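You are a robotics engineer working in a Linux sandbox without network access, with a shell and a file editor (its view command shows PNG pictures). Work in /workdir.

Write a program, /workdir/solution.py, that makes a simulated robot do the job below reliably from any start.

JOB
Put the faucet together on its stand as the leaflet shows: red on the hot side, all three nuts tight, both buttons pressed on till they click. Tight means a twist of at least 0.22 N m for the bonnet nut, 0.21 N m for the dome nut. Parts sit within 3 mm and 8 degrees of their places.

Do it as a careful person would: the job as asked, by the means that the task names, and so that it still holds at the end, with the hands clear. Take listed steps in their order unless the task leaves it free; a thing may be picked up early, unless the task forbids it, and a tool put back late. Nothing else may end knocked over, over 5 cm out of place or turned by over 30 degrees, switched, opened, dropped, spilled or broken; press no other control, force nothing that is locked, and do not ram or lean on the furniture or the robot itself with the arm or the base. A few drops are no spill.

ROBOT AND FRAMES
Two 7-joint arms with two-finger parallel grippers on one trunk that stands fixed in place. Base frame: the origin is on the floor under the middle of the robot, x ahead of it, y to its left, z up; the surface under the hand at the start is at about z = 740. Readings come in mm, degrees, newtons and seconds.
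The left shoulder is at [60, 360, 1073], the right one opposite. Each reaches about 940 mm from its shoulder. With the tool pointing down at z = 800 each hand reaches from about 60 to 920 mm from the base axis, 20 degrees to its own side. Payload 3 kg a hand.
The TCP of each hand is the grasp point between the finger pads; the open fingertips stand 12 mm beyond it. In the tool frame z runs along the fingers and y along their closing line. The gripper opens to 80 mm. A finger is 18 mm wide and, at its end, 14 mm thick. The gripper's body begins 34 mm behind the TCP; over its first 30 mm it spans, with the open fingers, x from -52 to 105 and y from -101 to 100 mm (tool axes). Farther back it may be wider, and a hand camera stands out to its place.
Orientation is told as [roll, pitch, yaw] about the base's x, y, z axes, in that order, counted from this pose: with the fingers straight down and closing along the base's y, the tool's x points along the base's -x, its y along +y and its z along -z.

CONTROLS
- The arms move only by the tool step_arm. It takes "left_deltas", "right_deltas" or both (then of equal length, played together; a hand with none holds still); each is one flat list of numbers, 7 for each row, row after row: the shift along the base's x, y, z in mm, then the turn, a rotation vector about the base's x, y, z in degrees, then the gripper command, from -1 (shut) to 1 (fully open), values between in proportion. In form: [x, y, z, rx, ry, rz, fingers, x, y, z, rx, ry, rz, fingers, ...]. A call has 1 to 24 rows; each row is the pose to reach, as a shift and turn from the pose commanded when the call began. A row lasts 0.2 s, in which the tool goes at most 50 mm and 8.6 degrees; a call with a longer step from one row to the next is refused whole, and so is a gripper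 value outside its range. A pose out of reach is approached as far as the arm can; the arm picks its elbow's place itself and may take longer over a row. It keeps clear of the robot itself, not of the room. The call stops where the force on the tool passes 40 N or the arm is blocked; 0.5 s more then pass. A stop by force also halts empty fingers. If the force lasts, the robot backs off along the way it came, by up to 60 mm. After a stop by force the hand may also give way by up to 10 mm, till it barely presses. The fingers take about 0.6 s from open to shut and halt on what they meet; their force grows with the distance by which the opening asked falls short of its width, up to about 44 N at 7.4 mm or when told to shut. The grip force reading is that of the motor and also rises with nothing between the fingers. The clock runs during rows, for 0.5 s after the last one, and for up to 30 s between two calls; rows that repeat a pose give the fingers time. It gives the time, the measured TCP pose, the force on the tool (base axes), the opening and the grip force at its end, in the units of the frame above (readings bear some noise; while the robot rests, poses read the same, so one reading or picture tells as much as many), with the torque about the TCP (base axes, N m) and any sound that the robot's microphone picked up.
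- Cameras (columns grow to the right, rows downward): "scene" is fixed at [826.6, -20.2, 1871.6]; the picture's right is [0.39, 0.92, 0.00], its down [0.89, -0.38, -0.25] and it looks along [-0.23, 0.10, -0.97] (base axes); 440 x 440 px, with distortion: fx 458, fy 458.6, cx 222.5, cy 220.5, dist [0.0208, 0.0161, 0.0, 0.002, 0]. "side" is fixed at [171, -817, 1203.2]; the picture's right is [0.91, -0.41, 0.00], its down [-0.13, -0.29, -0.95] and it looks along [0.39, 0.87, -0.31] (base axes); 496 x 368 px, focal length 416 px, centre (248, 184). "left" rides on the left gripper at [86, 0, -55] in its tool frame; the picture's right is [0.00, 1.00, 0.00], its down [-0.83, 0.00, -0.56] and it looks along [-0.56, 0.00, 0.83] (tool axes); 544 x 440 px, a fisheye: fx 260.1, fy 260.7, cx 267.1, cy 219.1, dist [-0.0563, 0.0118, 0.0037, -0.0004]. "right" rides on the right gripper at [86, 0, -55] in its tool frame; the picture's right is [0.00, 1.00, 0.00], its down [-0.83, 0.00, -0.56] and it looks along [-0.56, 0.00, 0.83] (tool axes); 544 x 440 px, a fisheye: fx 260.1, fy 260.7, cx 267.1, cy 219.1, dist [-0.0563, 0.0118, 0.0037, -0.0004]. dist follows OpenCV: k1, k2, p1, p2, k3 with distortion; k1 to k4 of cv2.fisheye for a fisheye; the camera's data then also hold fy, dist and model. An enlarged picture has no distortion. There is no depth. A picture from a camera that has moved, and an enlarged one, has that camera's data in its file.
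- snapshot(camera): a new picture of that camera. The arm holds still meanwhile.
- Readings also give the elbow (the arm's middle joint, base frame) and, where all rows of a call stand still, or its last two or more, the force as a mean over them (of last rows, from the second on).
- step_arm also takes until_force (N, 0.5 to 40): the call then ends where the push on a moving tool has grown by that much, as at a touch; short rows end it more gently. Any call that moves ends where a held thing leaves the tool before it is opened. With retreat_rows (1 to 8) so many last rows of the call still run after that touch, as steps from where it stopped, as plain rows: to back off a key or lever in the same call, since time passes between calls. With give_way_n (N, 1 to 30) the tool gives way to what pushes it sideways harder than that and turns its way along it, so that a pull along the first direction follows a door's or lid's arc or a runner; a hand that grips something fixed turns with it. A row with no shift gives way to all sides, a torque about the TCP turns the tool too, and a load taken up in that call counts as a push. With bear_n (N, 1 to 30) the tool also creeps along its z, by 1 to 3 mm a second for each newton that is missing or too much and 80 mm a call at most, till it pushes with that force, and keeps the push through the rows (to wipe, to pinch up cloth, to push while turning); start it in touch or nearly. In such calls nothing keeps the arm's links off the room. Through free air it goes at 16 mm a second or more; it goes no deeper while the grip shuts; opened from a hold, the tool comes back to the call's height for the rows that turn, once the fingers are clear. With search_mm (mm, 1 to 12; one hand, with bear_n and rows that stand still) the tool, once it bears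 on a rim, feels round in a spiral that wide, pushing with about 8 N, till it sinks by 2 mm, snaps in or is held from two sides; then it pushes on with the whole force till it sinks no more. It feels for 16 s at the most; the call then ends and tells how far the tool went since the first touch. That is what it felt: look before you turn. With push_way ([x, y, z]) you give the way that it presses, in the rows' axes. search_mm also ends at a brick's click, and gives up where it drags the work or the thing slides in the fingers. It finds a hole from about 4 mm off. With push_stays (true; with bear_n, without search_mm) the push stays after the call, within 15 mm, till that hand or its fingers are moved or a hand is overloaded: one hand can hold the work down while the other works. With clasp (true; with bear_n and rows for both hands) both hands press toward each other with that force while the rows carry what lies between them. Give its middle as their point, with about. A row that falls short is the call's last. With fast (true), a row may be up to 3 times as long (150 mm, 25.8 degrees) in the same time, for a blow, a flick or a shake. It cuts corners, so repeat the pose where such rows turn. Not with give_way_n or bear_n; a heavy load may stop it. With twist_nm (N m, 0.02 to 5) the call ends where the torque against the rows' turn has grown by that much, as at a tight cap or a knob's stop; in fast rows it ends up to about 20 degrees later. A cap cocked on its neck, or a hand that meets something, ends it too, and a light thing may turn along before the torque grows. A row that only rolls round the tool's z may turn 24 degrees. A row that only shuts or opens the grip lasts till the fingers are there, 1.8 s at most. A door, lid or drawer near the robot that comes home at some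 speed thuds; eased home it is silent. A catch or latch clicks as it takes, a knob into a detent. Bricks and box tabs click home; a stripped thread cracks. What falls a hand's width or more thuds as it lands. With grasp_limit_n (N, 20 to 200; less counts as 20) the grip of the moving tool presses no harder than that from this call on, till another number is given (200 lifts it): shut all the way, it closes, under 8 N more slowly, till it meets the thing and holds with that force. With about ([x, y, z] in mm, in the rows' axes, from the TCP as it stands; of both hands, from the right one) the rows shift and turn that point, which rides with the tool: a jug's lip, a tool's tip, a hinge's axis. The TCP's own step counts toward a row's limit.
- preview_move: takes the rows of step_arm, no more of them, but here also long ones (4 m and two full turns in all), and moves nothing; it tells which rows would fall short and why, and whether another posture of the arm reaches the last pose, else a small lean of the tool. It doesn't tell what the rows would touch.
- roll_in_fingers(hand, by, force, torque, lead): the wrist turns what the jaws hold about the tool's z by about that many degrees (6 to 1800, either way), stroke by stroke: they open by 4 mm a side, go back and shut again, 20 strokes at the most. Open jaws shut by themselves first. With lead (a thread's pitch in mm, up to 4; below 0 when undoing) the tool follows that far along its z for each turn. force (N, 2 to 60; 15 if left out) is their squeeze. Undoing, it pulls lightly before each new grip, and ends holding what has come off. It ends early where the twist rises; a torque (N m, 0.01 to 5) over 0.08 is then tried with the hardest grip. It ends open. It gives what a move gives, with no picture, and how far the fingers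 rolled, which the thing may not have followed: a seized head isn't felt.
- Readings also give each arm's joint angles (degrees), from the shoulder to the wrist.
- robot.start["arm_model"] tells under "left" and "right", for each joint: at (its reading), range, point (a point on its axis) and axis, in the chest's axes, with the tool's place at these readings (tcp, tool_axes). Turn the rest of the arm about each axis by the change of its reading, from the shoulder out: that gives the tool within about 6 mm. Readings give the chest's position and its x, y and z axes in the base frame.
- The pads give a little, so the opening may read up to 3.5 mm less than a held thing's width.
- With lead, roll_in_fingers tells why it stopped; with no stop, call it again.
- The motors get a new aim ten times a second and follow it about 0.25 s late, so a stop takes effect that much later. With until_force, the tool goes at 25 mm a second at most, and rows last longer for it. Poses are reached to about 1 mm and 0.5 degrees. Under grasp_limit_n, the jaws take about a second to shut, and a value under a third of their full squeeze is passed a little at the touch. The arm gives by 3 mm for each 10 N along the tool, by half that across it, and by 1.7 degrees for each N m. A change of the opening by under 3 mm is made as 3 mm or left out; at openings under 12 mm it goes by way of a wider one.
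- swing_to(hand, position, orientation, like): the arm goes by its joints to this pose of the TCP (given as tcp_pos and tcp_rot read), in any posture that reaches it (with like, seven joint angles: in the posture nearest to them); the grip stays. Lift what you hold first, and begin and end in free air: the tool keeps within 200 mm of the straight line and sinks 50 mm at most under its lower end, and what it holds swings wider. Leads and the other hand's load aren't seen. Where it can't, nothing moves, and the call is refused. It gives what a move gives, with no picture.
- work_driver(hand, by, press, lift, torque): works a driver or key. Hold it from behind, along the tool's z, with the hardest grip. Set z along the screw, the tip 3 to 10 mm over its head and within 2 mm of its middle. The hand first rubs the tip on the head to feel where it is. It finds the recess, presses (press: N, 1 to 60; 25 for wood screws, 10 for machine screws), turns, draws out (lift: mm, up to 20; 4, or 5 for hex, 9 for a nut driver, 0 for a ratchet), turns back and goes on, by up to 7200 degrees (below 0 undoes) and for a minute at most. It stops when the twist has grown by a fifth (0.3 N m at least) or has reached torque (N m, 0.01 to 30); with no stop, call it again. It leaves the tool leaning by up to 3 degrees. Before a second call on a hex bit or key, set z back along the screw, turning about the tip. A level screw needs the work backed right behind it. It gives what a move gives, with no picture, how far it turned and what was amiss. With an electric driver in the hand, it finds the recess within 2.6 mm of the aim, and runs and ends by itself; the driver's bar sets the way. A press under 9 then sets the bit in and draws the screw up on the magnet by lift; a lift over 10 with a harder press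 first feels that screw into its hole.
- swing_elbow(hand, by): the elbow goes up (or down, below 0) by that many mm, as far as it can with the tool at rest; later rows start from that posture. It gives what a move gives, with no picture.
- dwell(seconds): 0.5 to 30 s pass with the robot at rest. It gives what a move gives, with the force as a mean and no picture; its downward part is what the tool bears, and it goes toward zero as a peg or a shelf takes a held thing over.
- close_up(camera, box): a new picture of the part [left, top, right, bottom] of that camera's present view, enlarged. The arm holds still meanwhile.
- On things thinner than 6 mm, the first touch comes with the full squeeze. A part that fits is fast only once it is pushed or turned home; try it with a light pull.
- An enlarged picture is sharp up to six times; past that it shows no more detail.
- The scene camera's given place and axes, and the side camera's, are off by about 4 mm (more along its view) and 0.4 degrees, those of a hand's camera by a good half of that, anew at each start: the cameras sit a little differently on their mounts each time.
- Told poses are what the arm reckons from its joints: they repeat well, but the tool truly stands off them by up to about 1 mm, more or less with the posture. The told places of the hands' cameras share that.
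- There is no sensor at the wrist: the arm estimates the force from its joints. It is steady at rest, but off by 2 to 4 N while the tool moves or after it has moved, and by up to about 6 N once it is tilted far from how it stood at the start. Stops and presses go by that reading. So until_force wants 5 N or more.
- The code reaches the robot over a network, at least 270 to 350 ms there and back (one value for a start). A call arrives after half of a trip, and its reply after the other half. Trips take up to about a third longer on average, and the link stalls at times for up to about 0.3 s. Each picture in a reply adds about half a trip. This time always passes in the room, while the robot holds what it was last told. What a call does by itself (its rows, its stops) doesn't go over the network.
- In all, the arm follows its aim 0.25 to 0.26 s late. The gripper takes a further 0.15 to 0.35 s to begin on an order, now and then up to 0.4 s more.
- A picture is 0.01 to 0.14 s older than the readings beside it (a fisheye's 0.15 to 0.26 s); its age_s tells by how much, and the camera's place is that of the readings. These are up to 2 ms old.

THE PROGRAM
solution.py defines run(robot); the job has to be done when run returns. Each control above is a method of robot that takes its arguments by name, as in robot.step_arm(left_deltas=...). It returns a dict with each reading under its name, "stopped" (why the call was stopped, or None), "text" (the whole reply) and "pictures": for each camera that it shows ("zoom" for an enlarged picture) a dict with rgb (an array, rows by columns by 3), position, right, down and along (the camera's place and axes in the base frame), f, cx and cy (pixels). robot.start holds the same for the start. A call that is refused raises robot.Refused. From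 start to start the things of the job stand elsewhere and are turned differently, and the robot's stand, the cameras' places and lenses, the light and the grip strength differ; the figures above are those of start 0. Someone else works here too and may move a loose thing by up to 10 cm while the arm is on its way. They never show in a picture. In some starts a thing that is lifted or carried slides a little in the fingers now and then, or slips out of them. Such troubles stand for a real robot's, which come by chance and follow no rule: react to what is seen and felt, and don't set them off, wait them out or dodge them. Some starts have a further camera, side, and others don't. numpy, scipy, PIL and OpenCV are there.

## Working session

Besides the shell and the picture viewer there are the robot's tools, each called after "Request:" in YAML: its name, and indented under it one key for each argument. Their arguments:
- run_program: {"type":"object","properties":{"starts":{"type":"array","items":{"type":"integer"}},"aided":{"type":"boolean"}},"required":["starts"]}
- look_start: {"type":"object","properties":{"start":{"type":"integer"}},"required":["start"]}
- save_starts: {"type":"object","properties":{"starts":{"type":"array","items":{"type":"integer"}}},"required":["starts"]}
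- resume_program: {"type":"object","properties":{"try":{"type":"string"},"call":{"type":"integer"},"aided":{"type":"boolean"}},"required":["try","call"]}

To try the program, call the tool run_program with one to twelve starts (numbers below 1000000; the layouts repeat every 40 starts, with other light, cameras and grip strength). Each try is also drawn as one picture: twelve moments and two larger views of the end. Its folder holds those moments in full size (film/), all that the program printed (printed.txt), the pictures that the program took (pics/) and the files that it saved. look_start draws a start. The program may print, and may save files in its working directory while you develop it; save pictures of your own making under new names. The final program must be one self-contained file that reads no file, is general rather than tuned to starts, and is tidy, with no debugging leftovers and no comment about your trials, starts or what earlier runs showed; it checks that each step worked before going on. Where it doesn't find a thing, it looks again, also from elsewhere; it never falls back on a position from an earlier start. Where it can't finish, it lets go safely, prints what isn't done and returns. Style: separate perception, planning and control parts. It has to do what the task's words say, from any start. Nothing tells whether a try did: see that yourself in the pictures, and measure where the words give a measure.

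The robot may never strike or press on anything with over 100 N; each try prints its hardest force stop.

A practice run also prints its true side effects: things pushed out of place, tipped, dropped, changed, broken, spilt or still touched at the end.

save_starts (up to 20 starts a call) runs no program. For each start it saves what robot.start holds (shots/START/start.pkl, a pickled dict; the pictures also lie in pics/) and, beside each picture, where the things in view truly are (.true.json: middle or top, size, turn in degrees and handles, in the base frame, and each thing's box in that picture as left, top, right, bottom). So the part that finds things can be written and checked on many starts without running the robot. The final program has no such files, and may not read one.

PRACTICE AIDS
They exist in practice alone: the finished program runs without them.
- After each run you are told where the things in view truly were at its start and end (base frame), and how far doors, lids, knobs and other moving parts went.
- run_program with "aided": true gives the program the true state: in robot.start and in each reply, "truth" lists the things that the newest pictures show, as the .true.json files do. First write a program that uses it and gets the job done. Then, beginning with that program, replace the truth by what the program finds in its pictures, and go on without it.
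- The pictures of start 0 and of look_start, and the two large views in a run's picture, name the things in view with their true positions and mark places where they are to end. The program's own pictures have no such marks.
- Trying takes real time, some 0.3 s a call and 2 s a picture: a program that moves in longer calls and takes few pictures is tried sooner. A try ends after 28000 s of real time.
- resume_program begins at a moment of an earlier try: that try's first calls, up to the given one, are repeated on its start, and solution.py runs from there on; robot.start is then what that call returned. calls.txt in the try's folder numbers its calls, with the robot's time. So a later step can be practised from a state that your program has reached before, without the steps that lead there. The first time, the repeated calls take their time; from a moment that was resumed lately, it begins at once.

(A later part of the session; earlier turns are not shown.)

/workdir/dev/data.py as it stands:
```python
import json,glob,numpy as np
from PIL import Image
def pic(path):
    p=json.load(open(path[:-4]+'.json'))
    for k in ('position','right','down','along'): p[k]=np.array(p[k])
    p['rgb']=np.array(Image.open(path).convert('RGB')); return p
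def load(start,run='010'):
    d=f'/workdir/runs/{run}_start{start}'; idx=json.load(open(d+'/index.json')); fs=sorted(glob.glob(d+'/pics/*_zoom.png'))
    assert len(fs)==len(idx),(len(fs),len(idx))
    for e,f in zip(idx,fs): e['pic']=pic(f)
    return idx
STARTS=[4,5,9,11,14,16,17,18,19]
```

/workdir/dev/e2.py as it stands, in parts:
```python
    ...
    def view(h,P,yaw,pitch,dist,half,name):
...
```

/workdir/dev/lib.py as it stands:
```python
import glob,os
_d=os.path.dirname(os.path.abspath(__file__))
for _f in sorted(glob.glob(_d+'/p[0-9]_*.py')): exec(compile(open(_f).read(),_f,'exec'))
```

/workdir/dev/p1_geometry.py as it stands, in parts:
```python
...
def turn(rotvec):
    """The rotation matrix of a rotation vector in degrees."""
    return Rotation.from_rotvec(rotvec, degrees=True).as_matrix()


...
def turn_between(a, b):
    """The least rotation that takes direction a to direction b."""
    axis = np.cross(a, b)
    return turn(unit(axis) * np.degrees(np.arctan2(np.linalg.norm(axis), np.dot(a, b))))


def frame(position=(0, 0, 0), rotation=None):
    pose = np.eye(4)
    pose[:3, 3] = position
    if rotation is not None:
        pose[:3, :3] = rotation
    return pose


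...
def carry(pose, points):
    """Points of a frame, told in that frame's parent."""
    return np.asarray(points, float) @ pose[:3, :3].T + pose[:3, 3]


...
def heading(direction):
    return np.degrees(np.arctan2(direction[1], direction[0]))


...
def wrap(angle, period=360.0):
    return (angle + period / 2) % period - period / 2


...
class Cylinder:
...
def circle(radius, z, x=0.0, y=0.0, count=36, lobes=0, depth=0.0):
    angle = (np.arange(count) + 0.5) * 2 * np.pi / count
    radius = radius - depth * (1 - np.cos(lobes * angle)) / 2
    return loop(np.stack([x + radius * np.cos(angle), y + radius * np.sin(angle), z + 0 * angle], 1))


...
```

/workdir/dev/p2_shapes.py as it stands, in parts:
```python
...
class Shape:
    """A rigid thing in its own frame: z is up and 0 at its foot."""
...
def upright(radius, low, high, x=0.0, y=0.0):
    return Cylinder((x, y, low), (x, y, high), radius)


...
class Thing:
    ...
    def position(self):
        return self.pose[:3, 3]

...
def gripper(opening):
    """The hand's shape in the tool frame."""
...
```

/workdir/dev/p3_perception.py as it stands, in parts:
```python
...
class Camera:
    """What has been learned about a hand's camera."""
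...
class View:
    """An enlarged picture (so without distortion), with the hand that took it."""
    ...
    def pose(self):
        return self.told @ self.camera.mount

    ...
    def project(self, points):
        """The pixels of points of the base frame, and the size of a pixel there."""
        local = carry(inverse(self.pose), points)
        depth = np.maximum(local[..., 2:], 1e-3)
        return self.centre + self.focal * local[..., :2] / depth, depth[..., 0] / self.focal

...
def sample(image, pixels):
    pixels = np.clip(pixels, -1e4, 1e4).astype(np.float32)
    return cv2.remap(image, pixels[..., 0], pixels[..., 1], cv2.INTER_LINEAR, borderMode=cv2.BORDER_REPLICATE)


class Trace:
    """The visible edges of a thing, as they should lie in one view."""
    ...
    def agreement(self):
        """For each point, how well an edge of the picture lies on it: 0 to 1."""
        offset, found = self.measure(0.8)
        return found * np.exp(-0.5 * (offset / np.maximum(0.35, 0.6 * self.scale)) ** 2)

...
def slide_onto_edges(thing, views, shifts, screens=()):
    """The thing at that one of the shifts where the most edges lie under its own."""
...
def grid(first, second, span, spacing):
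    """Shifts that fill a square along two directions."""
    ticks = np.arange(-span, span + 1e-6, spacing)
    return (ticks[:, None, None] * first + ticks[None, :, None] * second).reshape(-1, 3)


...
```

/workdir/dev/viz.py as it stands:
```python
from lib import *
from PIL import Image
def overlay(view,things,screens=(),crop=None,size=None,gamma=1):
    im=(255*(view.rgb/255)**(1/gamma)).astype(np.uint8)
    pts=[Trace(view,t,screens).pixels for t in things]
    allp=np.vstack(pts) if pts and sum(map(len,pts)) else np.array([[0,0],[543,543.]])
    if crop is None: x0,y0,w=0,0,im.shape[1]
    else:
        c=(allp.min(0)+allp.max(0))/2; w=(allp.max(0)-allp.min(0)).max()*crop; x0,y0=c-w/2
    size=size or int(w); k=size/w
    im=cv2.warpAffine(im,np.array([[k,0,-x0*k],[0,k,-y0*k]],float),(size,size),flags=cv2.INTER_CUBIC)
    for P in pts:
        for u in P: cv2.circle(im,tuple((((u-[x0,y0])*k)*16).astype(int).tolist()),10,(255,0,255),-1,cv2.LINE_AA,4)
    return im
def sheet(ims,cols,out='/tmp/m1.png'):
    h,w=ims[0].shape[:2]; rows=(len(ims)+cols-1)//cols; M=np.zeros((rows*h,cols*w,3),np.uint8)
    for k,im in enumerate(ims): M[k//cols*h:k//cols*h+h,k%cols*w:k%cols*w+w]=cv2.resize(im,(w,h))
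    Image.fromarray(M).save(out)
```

```bash
cd /workdir/dev; cat ../truth.py; python -c "
import data,json
idx=data.load(4)
print([ (e['tag'],e['hand']) for e in idx])
print(json.dumps(idx[-1]['truth'])[:2500])
"; ls ../runs; ls ../runs/005_start0; cat e6.py
```

```text
import json,numpy as np
def load(i):
    th={}
    for c in ['scene','left','right','side']:
        try: t=json.load(open(f'/workdir/shots/{i}/pics/000_{c}.true.json'))['things']
        except Exception: continue
        for x in t: th[(x['name'],tuple(x['centre']))]=x
    return [th[k] for k in sorted(th)]
[('survey', 'left'), ('survey', 'left'), ('survey', 'left'), ('survey', 'left'), ('cal', 'left'), ('cal', 'left'), ('cal', 'left'), ('cal', 'left'), ('cal', 'left'), ('cal', 'left'), ('survey', 'right'), ('survey', 'right'), ('survey', 'right'), ('survey', 'right'), ('cal', 'right'), ('cal', 'right'), ('cal', 'right'), ('cal', 'right'), ('cal', 'right'), ('cal', 'right'), ('valve seat', 'left'), ('bonnet nut', 'left'), ('deck plate', 'left'), ('bonnet nut', 'left'), ('deck gasket', 'left'), ('valve seat', 'left'), ('faucet handle', 'right'), ('trim sleeve', 'right'), ('faucet spout', 'right'), ('trim sleeve', 'right'), ('red index button', 'right'), ('lift rod', 'right'), ('blue index button', 'right'), ('faucet handle', 'right'), ('blue cartridge', 'right'), ('red cartridge', 'right')]
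[{"name": "deck gasket", "centre": [705.0, 248.0, 759.0], "size": [166.0, 55.0, 3.0], "yaw": -102.0, "tilt": 0, "foot_top_z": [758.0, 761.0]}, {"name": "deck plate", "centre": [818.0, 123.0, 757.0], "size": [166.0, 55.0, 14.0], "yaw": 77.0, "tilt": 8, "foot_top_z": [739.0, 775.0]}, {"name": "valve seat", "centre": [591.0, 348.0, 745.0], "size": [20.0, 20.0, 10.0], "yaw": -2.0, "tilt": 0, "foot_top_z": [740.0, 750.0]}, {"name": "red cartridge", "centre": [736.0, -35.0, 770.0], "size": [20.0, 20.0, 59.0], "yaw": 126.0, "tilt": 0, "foot_top_z": [740.0, 799.0]}, {"name": "trim sleeve", "centre": [910.0, -434.0, 755.0], "size": [45.0, 45.0, 30.0], "yaw": 113.0, "tilt": 0, "foot_top_z": [740.0, 770.0]}, {"name": "faucet handle", "centre": [679.0, -440.0, 752.0], "size": [42.0, 42.0, 24.0], "yaw": -73.0, "tilt": 0, "foot_top_z": [740.0, 764.0]}, {"name": "valve seat", "centre": [715.0, 9.0, 745.0], "size": [20.0, 20.0, 10.0], "yaw": -156.0, "tilt": 0, "foot_top_z": [740.0, 750.0]}, {"name": "blue cartridge", "centre": [496.0, -48.0, 770.0], "size": [20.0, 20.0, 59.0], "yaw": -179.0, "tilt": 0, "foot_top_z": [740.0, 799.0]}, {"name": "trim sleeve", "centre": [832.0, -401.0, 755.0], "size": [45.0, 45.0, 30.0], "yaw": 61.0, "tilt": 0, "foot_top_z": [740.0, 770.0]}, {"name": "faucet handle", "centre": [443.0, -184.0, 752.0], "size": [42.0, 42.0, 24.0], "yaw": -3.0, "tilt": 0, "foot_top_z": [740.0, 764.0]}, {"name": "faucet spout", "centre": [590.0, -425.0, 753.0], "size": [30.0, 146.0, 71.0], "yaw": -83.0, "tilt": 90, "foot_top_z": [734.0, 771.0]}, {"name": "lift rod", "centre": [688.0, -254.0, 810.0], "size": [15.0, 15.0, 116.0], "yaw": -105.0, "tilt": 2, "foot_top_z": [752.0, 868.0]}, {"name": "bonnet nut", "centre": [737.0, 109.0, 748.0], "size": [36.0, 36.0, 16.0], "yaw": 75.0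, "tilt": 0, "foot_top_z": [740.0, 756.0]}, {"name": "red index button", "centre": [437.0, -332.0, 745.0], "size": [22.0, 22.0, 11.0], "yaw": -100.0, "tilt": 0, "foot_top_z": [740.0, 751.0]}, {"name": "bonnet nut", "centre": [542.0, 217.0, 748.0], "size": [36.0, 36.0, 16.0], "yaw": -18.0, "tilt": 0, "foot_top_z": [740.0, 756.0]}, {"name": "blue index button", "centre": [763.0, -219.0, 745.0], "size": [22.0, 22.0, 11.0], "yaw": 57.0, "tilt": 0, "foot_top_z": [740.0, 751.0]}]
002_start0
003_start0
004_start0
005_start0
006_start0
007_start0
008_start20000
009_start0
010_start1
010_start11
010_start14
010_start16
010_start17
010_start18
010_start19
010_start4
010_start5
010_start9
button.pkl
button.png
calls.txt
cart.pkl
cart.png
dome.pkl
dome.png
film
film.png
gasket_obl.pkl
gasket_obl.png
gasket_top.pkl
gasket_top.png
handle.pkl
handle.png
holder.pkl
holder.png
nut.pkl
nut.png
pics
plate_obl.pkl
plate_obl.png
plate_top.pkl
plate_top.png
printed.txt
seat.pkl
seat.png
sleeve.pkl
sleeve.png
solution.py
spout_top.pkl
spout_top.png
stand_front.pkl
stand_front.png
stand_side.pkl
stand_side.png
stand_top.pkl
stand_top.png
import json
def run(robot):
    s=robot.start; key=min(STANDS,key=lambda k:abs(k-s['left_tcp_pos'][0]-s['right_tcp_pos'][0])); sx,sy=STANDS[key]
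    A={'left':Arm(robot,'left'),'right':Arm(robot,'right')}; idx=[]; truth={}
    def note(r,tag,a):
        p=r['pictures']['zoom']; idx.append(dict(tag=tag,hand=a.h,tcp=list(a.pos),R=a.R.tolist()))
        for t in r['truth']: truth[(t['name'],tuple(t['centre']))]=t
        idx[-1]['truth']=r['truth']
    def look(a,P,half,tag):
        R=a.R; c=a.pos+R@np.array([86,0,-55.])
        M=np.array([[0,1,0],[-.8278,0,-.5611],[-.5611,0,.8278]])@R.T
        q=M@(np.array(P)-c); th=np.arctan2(np.hypot(q[0],q[1]),q[2])
        td=th*(1-.0563*th**2+.0118*th**4)
        u=267.1+260.1*td*q[0]/np.hypot(q[0],q[1]); v=219.1+260.7*td*q[1]/np.hypot(q[0],q[1]); w=half/np.linalg.norm(q)*260
        note(robot.close_up(camera=a.h,box=[int(max(0,u-w)),int(max(0,v-w)),int(min(544,u+w)),int(min(440,v+w))]),tag,a)
    def park(a): sg=1 if a.h=='left' else -1; a.move([400,520*sg,1080],Y(0))
    for a in A.values(): park(a)
    for h,a in A.items():
        sg=1 if h=='left' else -1; o=-25
        for x,y in [(500,420),(740,420),(720,140),(500,140)]:
            r=a.move([x,y*sg+o,1060],rpy2R([0,12,0]))
            if np.linalg.norm(a.pos-a.p)>3: print('short',h,a.p,a.pos,r['stopped']); a.p=a.pos; a.Rc=a.R
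            note(robot.close_up(camera=h,box=[137,15,397,275]),'survey',a)
        for dx,dy,z,yaw in [(-50,0,980,0),(40,0,920,0),(0,45,920,90),(0,-45,980,90),(0,-45,920,-90),(0,45,980,-90)]:
            r=a.move([sx+dx,sy+dy,z],Y(yaw))
            if np.linalg.norm(a.pos-a.p)>3 or r['stopped']: print('short',h,a.p,a.pos,r['stopped']); a.p=a.pos; a.Rc=a.R
            look(a,[sx,sy,800],110,'cal')
        a.move(R=Y(0)); park(a)
    rng=np.random.default_rng(key)
    T=sorted(truth.values(),key=lambda t:t['centre'][1])
    for h,a in A.items():
        for t in T:
            c=t['centre']
            if (c[1]>-20)!=(h=='left'): continue
            yaw=rng.uniform(-70,70) if c[0]<780 else rng.uniform(-20,20)
            big=max(t['size'])>100
            r=a.move([c[0]-(30 if c[0]>820 else 0),c[1],920 if big else 900],Y(yaw))
            if np.linalg.norm(a.pos-a.p)>3 or r['stopped']: print('short',h,a.p,a.pos,r['stopped']); a.p=a.pos; a.Rc=a.R
            look(a,c,110 if big else 50,t['name'])
        a.move(z=1000); park(a)
    json.dump(idx,open('index.json','w'))
```

```bash
cd /workdir/dev; cat >> data.py <<'E'
def scene(s):
    import pickle, lib
    cal=pickle.load(open('/workdir/dev/cal.pkl','rb'))[s]
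    idx=load(s); cams={h:lib.Camera() for h in('left','right')}
    for h in cams: cams[h].mount=cal['mount'][h]; cams[h].table_colour=cal['table'][h]
    T={}
    for e in idx:
        e['view']=lib.View(e['pic'],cams[e['hand']],lib.Thing(lib.gripper(80),lib.frame(e['tcp'],np.array(e['R']))))
        for t in e['truth']: T[(t['name'],tuple(t['centre']))]=t
    return idx,list(T.values()),lib.Thing(lib.STAND,cal['stand'])
def truth_of(e,T):
    return min((t for t in T if t['name']==e['tag']),key=lambda t:np.hypot(t['centre'][0]-e['tcp'][0],t['centre'][1]-e['tcp'][1]))
E
cat > t3.py <<'E'
from viz import *
import data,sys
np.set_printoptions(precision=2,suppress=True,linewidth=160)
SH={'valve seat':SEAT,'red cartridge':CARTRIDGES['red'],'blue cartridge':CARTRIDGES['blue'],'bonnet nut':BONNET,'trim sleeve':SLEEVE,'faucet handle':HANDLE,'red index button':BUTTONS['red'],'blue index button':BUTTONS['blue']}
ims=[]
for s in (4,9):
    idx,T,st=data.scene(s); done=set()
    for e in idx:
        if e['tag'] in SH and e['tag'] not in done and 'blue' not in e['tag']:
            done.add(e['tag'])
            t=data.truth_of(e,T); th=Thing(SH[e['tag']],frame([*t['centre'][:2],740],turn(Z*t['yaw'])))
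            f=fit(th,[e['view']],[2,2,0,0,0,10 if th.shape.period else 0])
            print(s,e['tag'],f.position-th.position,round(f.score,2),round(wrap(heading(f.pose[:,0])-t['yaw']),1))
            ims.append(overlay(e['view'],[f],crop=1.7,size=400,gamma=1.4))
sheet(ims,4)
E
python t3.py
```

```text
4 valve seat [-0.57 -0.13  0.  ] 0.93 0.0
4 bonnet nut [ 0.38 -0.76  0.  ] 0.95 -14.6
4 faucet handle [ 0.59 -0.05 -0.  ] 0.4 2.4
4 trim sleeve [ 0.21 -0.38  0.  ] 0.3 0.0
4 red index button [0.53 0.37 0.  ] 0.98 -0.0
4 red cartridge [0.86 0.13 0.  ] 0.93 -0.0
9 red cartridge [-0.67  0.67 -0.  ] 0.94 0.0
9 bonnet nut [-0.36  0.24  0.  ] 0.95 -14.5
9 red index button [1.54 0.16 0.  ] 0.98 0.0
9 trim sleeve [ 2.82 -1.25  0.  ] 0.84 -0.0
9 faucet handle [ 0.66 -0.17 -0.  ] 0.42 2.8
9 valve seat [ 1.08  0.41 -0.  ] 0.94 0.0
```

View /tmp/m1.png

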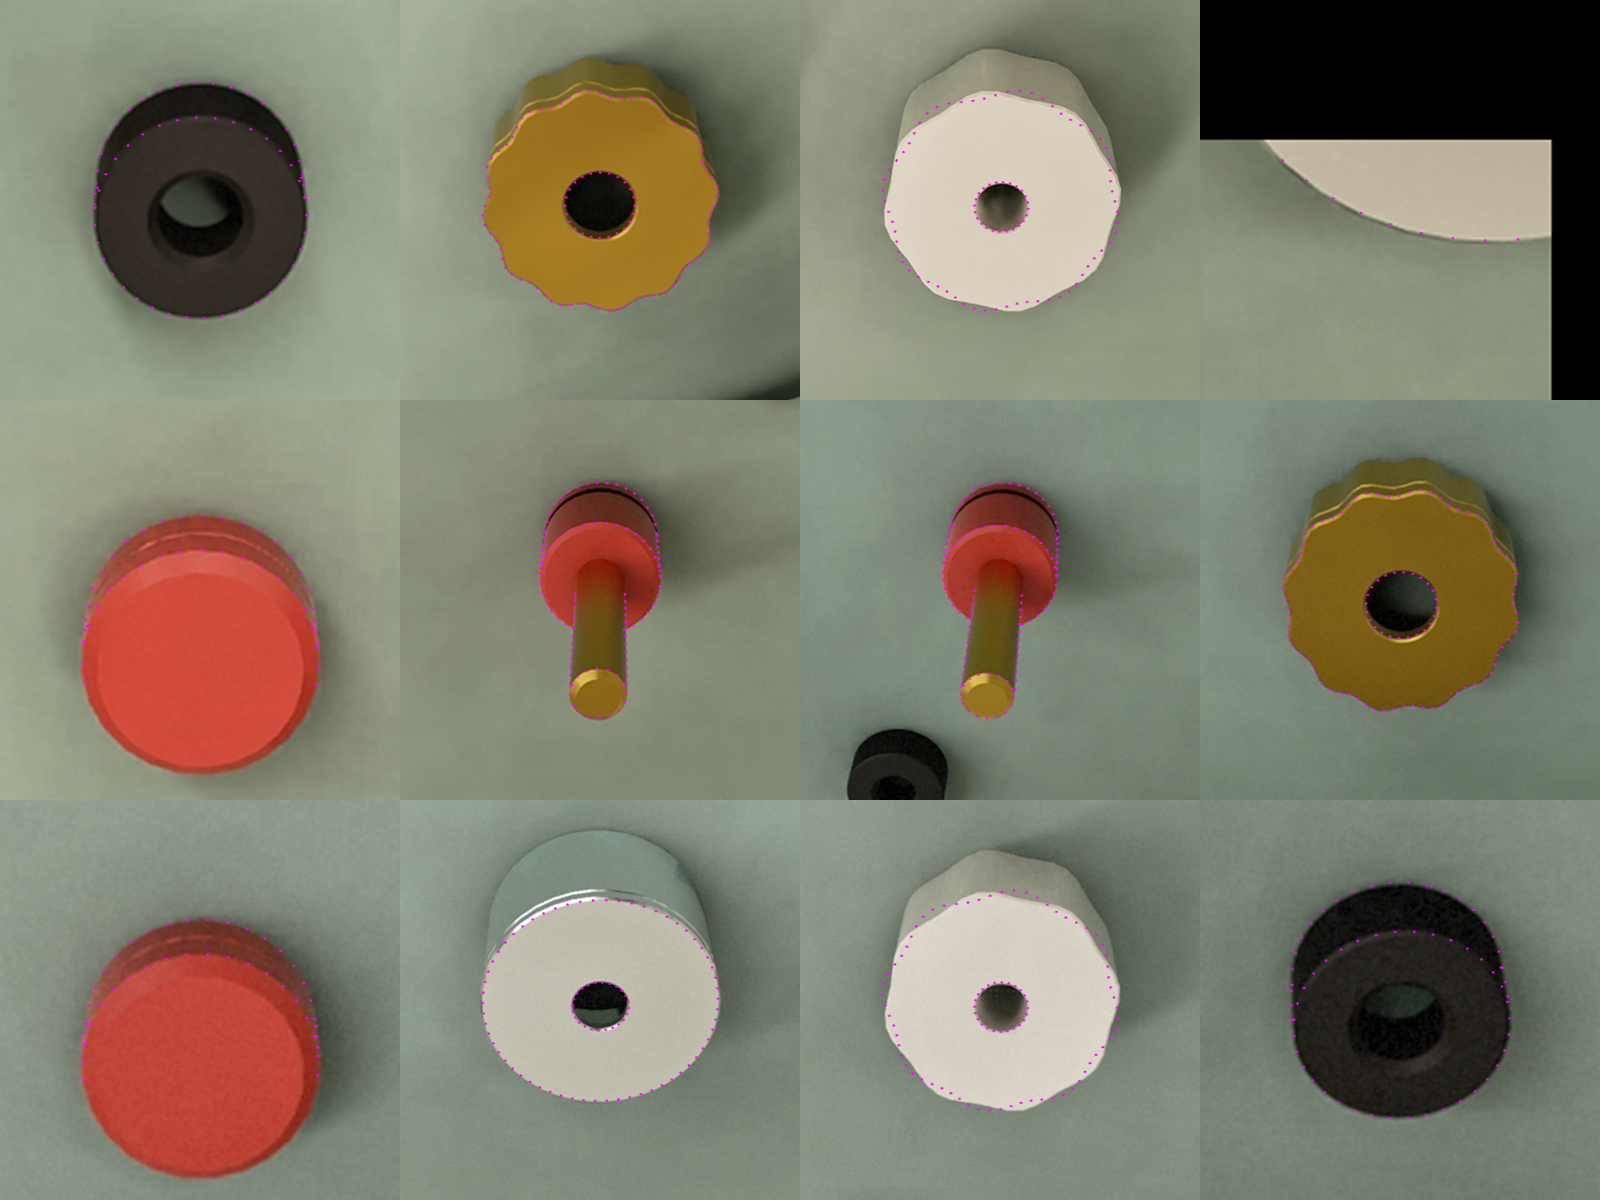

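```bash
cd /workdir/dev; cat >> viz.py <<'E'
def ortho(view,pose,half,size=600,z=0,gamma=1.3,step=10):
    t=np.linspace(-half,half,size); xx,yy=np.meshgrid(t,-t)
    P=carry(pose,np.stack([xx,yy,xx*0+z],-1)); im=sample(view.rgb,view.project(P)[0]); im=(255*(im/255)**(1/gamma)).astype(np.uint8)
    for g in np.arange(-200,201,step):
        if abs(g)<half:
            for h in np.arange(-200,201,step):
                u=int(round((g+half)/(2*half)*(size-1))); v=int(round((half-h)/(2*half)*(size-1)))
                cv2.circle(im,(u,v),2 if g==0 or h==0 else 1,(255,0,255),-1)
    return im
E
cat > t4.py <<'E'
from viz import *
import data,sys,pickle
np.set_printoptions(precision=2,suppress=True,linewidth=160)
ims=[]
for s in (4,9):
    idx,T,st=data.scene(s); done=set()
    for e in idx:
        if e['tag']=='faucet handle' and not done:
            done.add(1)
            t=data.truth_of(e,T); th=Thing(HANDLE,frame([*t['centre'][:2],740],turn(Z*t['yaw'])))
            f=fit(th,[e['view']],[2,2,0,0,0,0])
            ims.append(ortho(e['view'],f.pose,25,400,24,step=5))
            a=np.radians(np.arange(0,360,7.5)); r=np.arange(17,23,.05)
            P=carry(f.pose,np.stack([np.cos(a)[:,None]*r,np.sin(a)[:,None]*r,0*a[:,None]*r+24],-1))
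            I=sample(e['view'].smooth,e['view'].project(P)[0]).sum(-1); print(r[np.argmin(np.diff(I,axis=1),1)].round(1))
def V(n):
    p=pickle.load(open(f'/workdir/runs/005_start0/{n}.pkl','rb')); return View(p,Camera())
for n in('dome','holder','spout_top','plate_obl','plate_top','gasket_top'): ims.append(V(n).rgb.astype(np.uint8))
sheet([cv2.resize(i,(500,500)) for i in ims],4)
E
python t4.py
```

```text
[19.8 20.2 20.8 21.1 20.7 20.2 19.9 20.2 20.7 21.  20.8 20.1 19.9 20.2 20.7 21.  20.8 20.  19.8 20.1 20.6 20.9 20.6 20.  19.7 19.9 20.6 20.9 20.6 20.1 19.8
 19.9 20.6 20.9 20.7 20.1 19.7 20.  20.6 21.  20.8 20.2 19.9 20.1 20.7 21.1 20.9 20.2]
[19.9 20.1 20.7 20.9 20.6 19.9 19.8 20.  20.7 20.8 20.6 19.9 19.7 20.  20.6 20.9 20.6 19.9 19.7 19.9 20.6 21.  20.6 20.1 19.8 20.1 20.7 21.  20.6 20.2 19.8
 20.1 20.7 21.  20.8 20.2 19.8 20.2 20.7 21.  20.7 20.1 19.8 20.2 20.7 21.2 20.7 20.2]
```

View /tmp/m1.png

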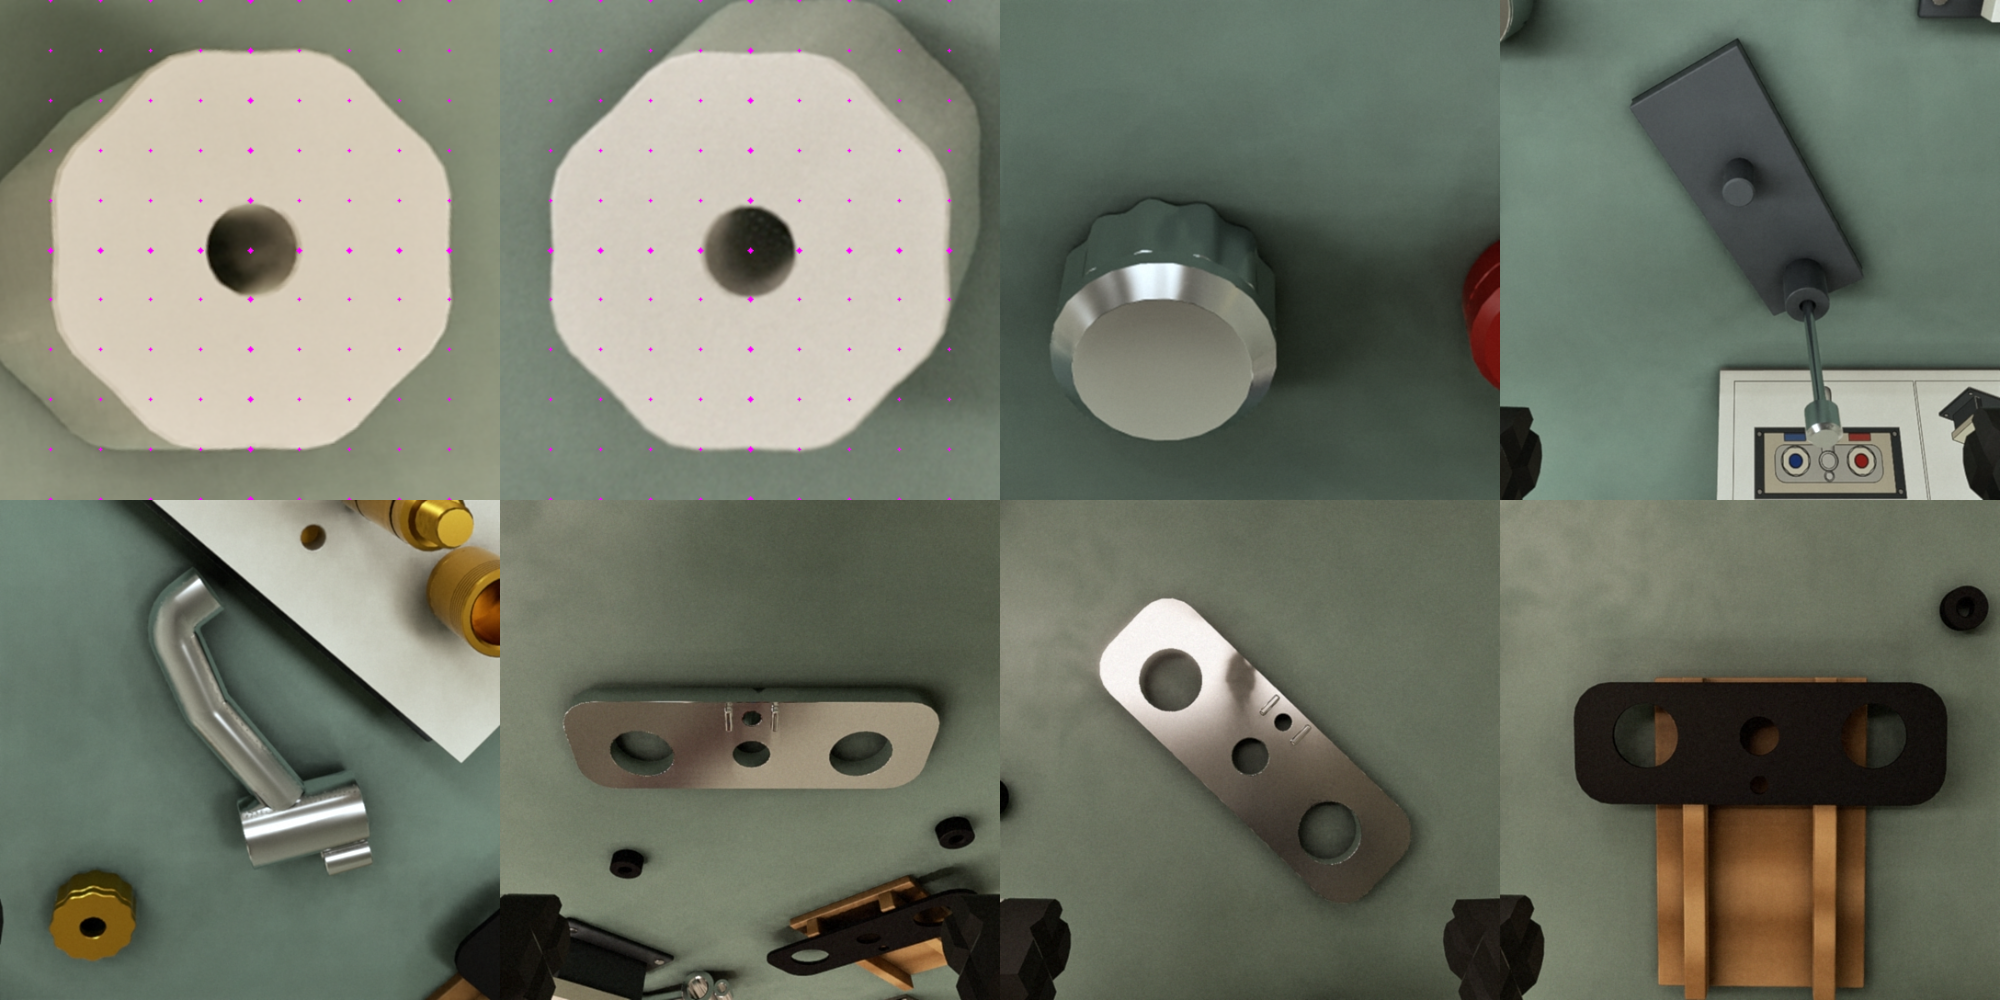

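```bash
cd /workdir/dev; cat > t5.py <<'E'
from viz import *
import data,sys,pickle
np.set_printoptions(precision=2,suppress=True,linewidth=160)
ims=[]
for s in data.STARTS:
    idx,T,st=data.scene(s)
    for e in idx:
        if e['tag']=='faucet spout':
            t=data.truth_of(e,T); print(s,t['centre'],t['yaw'],t['tilt'],t['foot_top_z'],np.array(e['tcp']))
            ims.append(ortho(e['view'],frame([*t['centre'][:2],753],turn(Z*t['yaw'])),90,600,0))
sheet(ims,3)
E
python t5.py
```

```text
4 [590.0, -425.0, 753.0] -83.0 90 [734.0, 771.0] [ 591.7 -423.9  918.6]
5 [633.0, -270.0, 753.0] -108.0 90 [734.0, 771.0] [ 633.7 -268.8  919.9]
9 [443.0, -31.0, 753.0] 6.0 90 [734.0, 771.0] [441.5 -31.2 919.7]
11 [899.0, -422.0, 753.0] -84.0 90 [734.0, 771.0] [ 862.7 -422.9  919.6]
14 [854.0, -179.0, 753.0] 169.0 90 [734.0, 771.0] [ 823.5 -179.1  919.9]
16 [784.0, 154.0, 753.0] -160.0 90 [734.0, 771.0] [782.9 152.7 918.9]
17 [398.0, -67.0, 753.0] -163.0 90 [734.0, 771.0] [399.3 -67.6 920. ]
18 [653.0, -182.0, 760.0] 4.0 90 [737.0, 782.0] [ 652.5 -181.8  919.8]
19 [776.0, 43.0, 753.0] -178.0 90 [734.0, 771.0] [776.1  42.8 920.7]
```

View /tmp/m1.png

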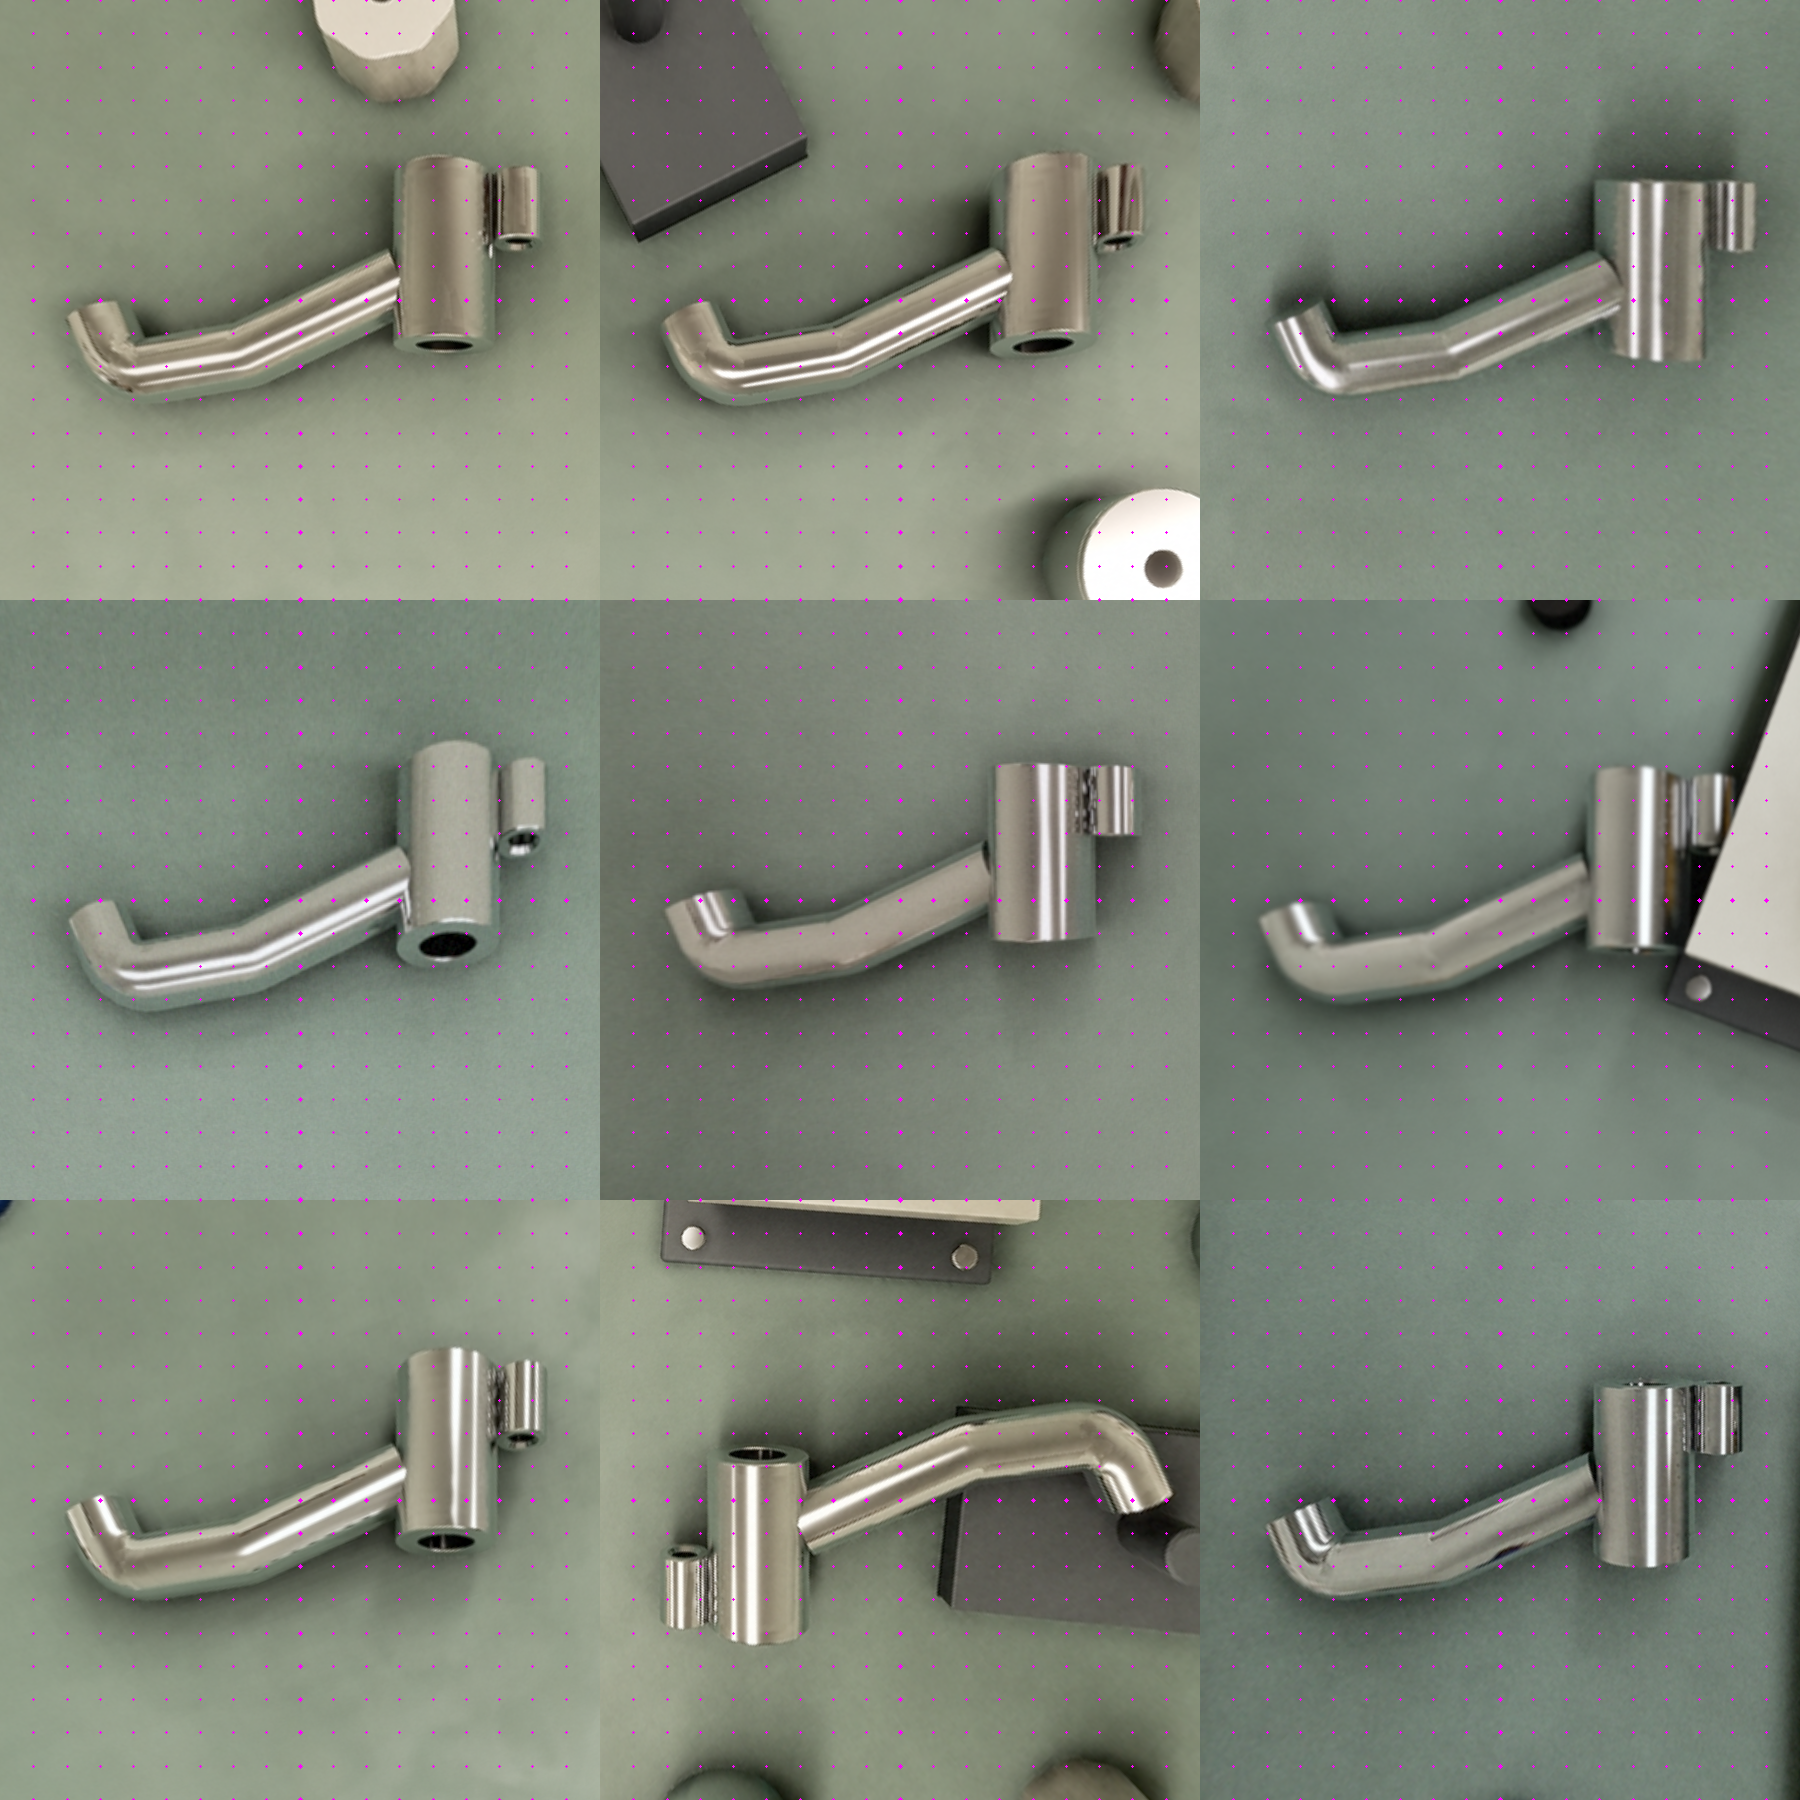

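```bash
cd /workdir/dev; cat > t6.py <<'E'
from viz import *
import data,sys,pickle
np.set_printoptions(precision=2,suppress=True,linewidth=160)
def mk(p):
    H,R,gr,gh,tr,z0,x1,z1,x2,z2,x3,z3=p
    bends=[(-13,0,z0),(x1,0,z1),(x2,0,z2),(x3,0,z3)]
    tubes=[Cylinder(a,b,tr) for a,b in zip(bends,bends[1:])]
    hub,guide=upright(R,0,H),upright(gr,0,gh,22)
    solids=[hub,guide,*tubes]
    out=circle(tr,0,count=20); F=frame(bends[-1],turn_between(Z,tubes[-1].axis))
    return Shape('s',solids,[circle(R,0),circle(R,H),circle(gr,0,22,count=16),circle(gr,gh,22,count=16),(carry(F,out[0]),out[1]@F[:3,:3].T)],solids)
p=np.array([52,15,6.5,20,9,31.5,-59,51,-94.5,55,-106,39.3]); D=[]
for s in data.STARTS:
    idx,T,st=data.scene(s)
    for e in idx:
        if e['tag']=='faucet spout':
            t=data.truth_of(e,T); yaw=t['yaw']+(180 if s==18 else 0)
            pose=frame([*t['centre'][:2],740+(7 if s==18 else 0)],turn(Z*yaw))@frame([44,36,0])@frame(Z*15,turn(Y*-3.5)@turn(X*90))
            th=slide_onto_edges(Thing(mk(p),pose),[e['view']],grid(X,Y,6,1))
            th=fit(th,[e['view']],[3,3,.5 if s!=18 else 5,3,3,4],reach=3); D.append([e['view'],th.pose]); print(s,round(th.score,2),th.position[2],th.pose[2,:3])
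def sc(p):
    sh=mk(p); return np.mean([Trace(v,Thing(sh,P)).agreement().mean() for v,P in D])
for it in range(4):
    for k in range(len(p)):
        c=[p+np.eye(len(p))[k]*d for d in (0,-1,-.5,-.2,.2,.5,1)]; p=max(c,key=sc)
    for d in D: d[1]=fit(Thing(mk(p),d[1]),[d[0]],[1,1,.3,2,2,2],reach=1.5).pose
    print(p,sc(p))
print(np.array([np.r_[d[1][2]] for d in D]))
sheet([overlay(v,[Thing(mk(p),P)],crop=1.15,size=600,gamma=1.2) for v,P in D[:6]],3)
E
python t6.py
```

```text
4 0.49 755.0273465314858 [0.06 1.   0.04]
5 0.51 754.8780126062331 [ 0.08  0.99 -0.07]
9 0.54 755.0630731075289 [0.04 1.   0.01]
11 0.52 754.7534180975514 [ 0.05  1.   -0.05]
14 0.53 754.9197745529088 [ 0.05  1.   -0.01]
16 0.42 754.9469117345252 [-0.    1.   -0.06]
17 0.6 754.9606048981584 [0.12 0.99 0.02]
18 0.43 757.2759462044257 [0.04 1.   0.01]
19 0.48 754.9037825212275 [0.09 0.99 0.05]
[  51.8   15.     6.5   20.2    9.    31.   -59.    51.   -94.7   55.2 -106.    39.3] 0.5215093041561759
[  51.8   15.     6.5   20.     9.    30.8  -59.    51.   -94.7   55.4 -105.8   39.3] 0.5274579457858766
[  51.6   15.     6.7   20.     9.    30.6  -59.2   51.   -94.2   55.4 -106.    39.3] 0.5364258467347188
[  51.6   15.     6.7   19.8    9.    30.6  -59.4   51.   -94.4   55.4 -106.    39.3] 0.5380277132486432
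[[  0.07   1.     0.05 755.2 ]
 [  0.07   0.99  -0.08 754.7 ]
 [  0.02   1.     0.01 755.17]
 [  0.03   1.    -0.06 754.54]
 [  0.05   1.     0.02 754.68]
 [ -0.02   1.    -0.07 755.01]
 [  0.12   0.99   0.02 754.88]
 [  0.03   1.     0.01 757.13]
 [  0.09   0.99   0.06 754.87]]
```

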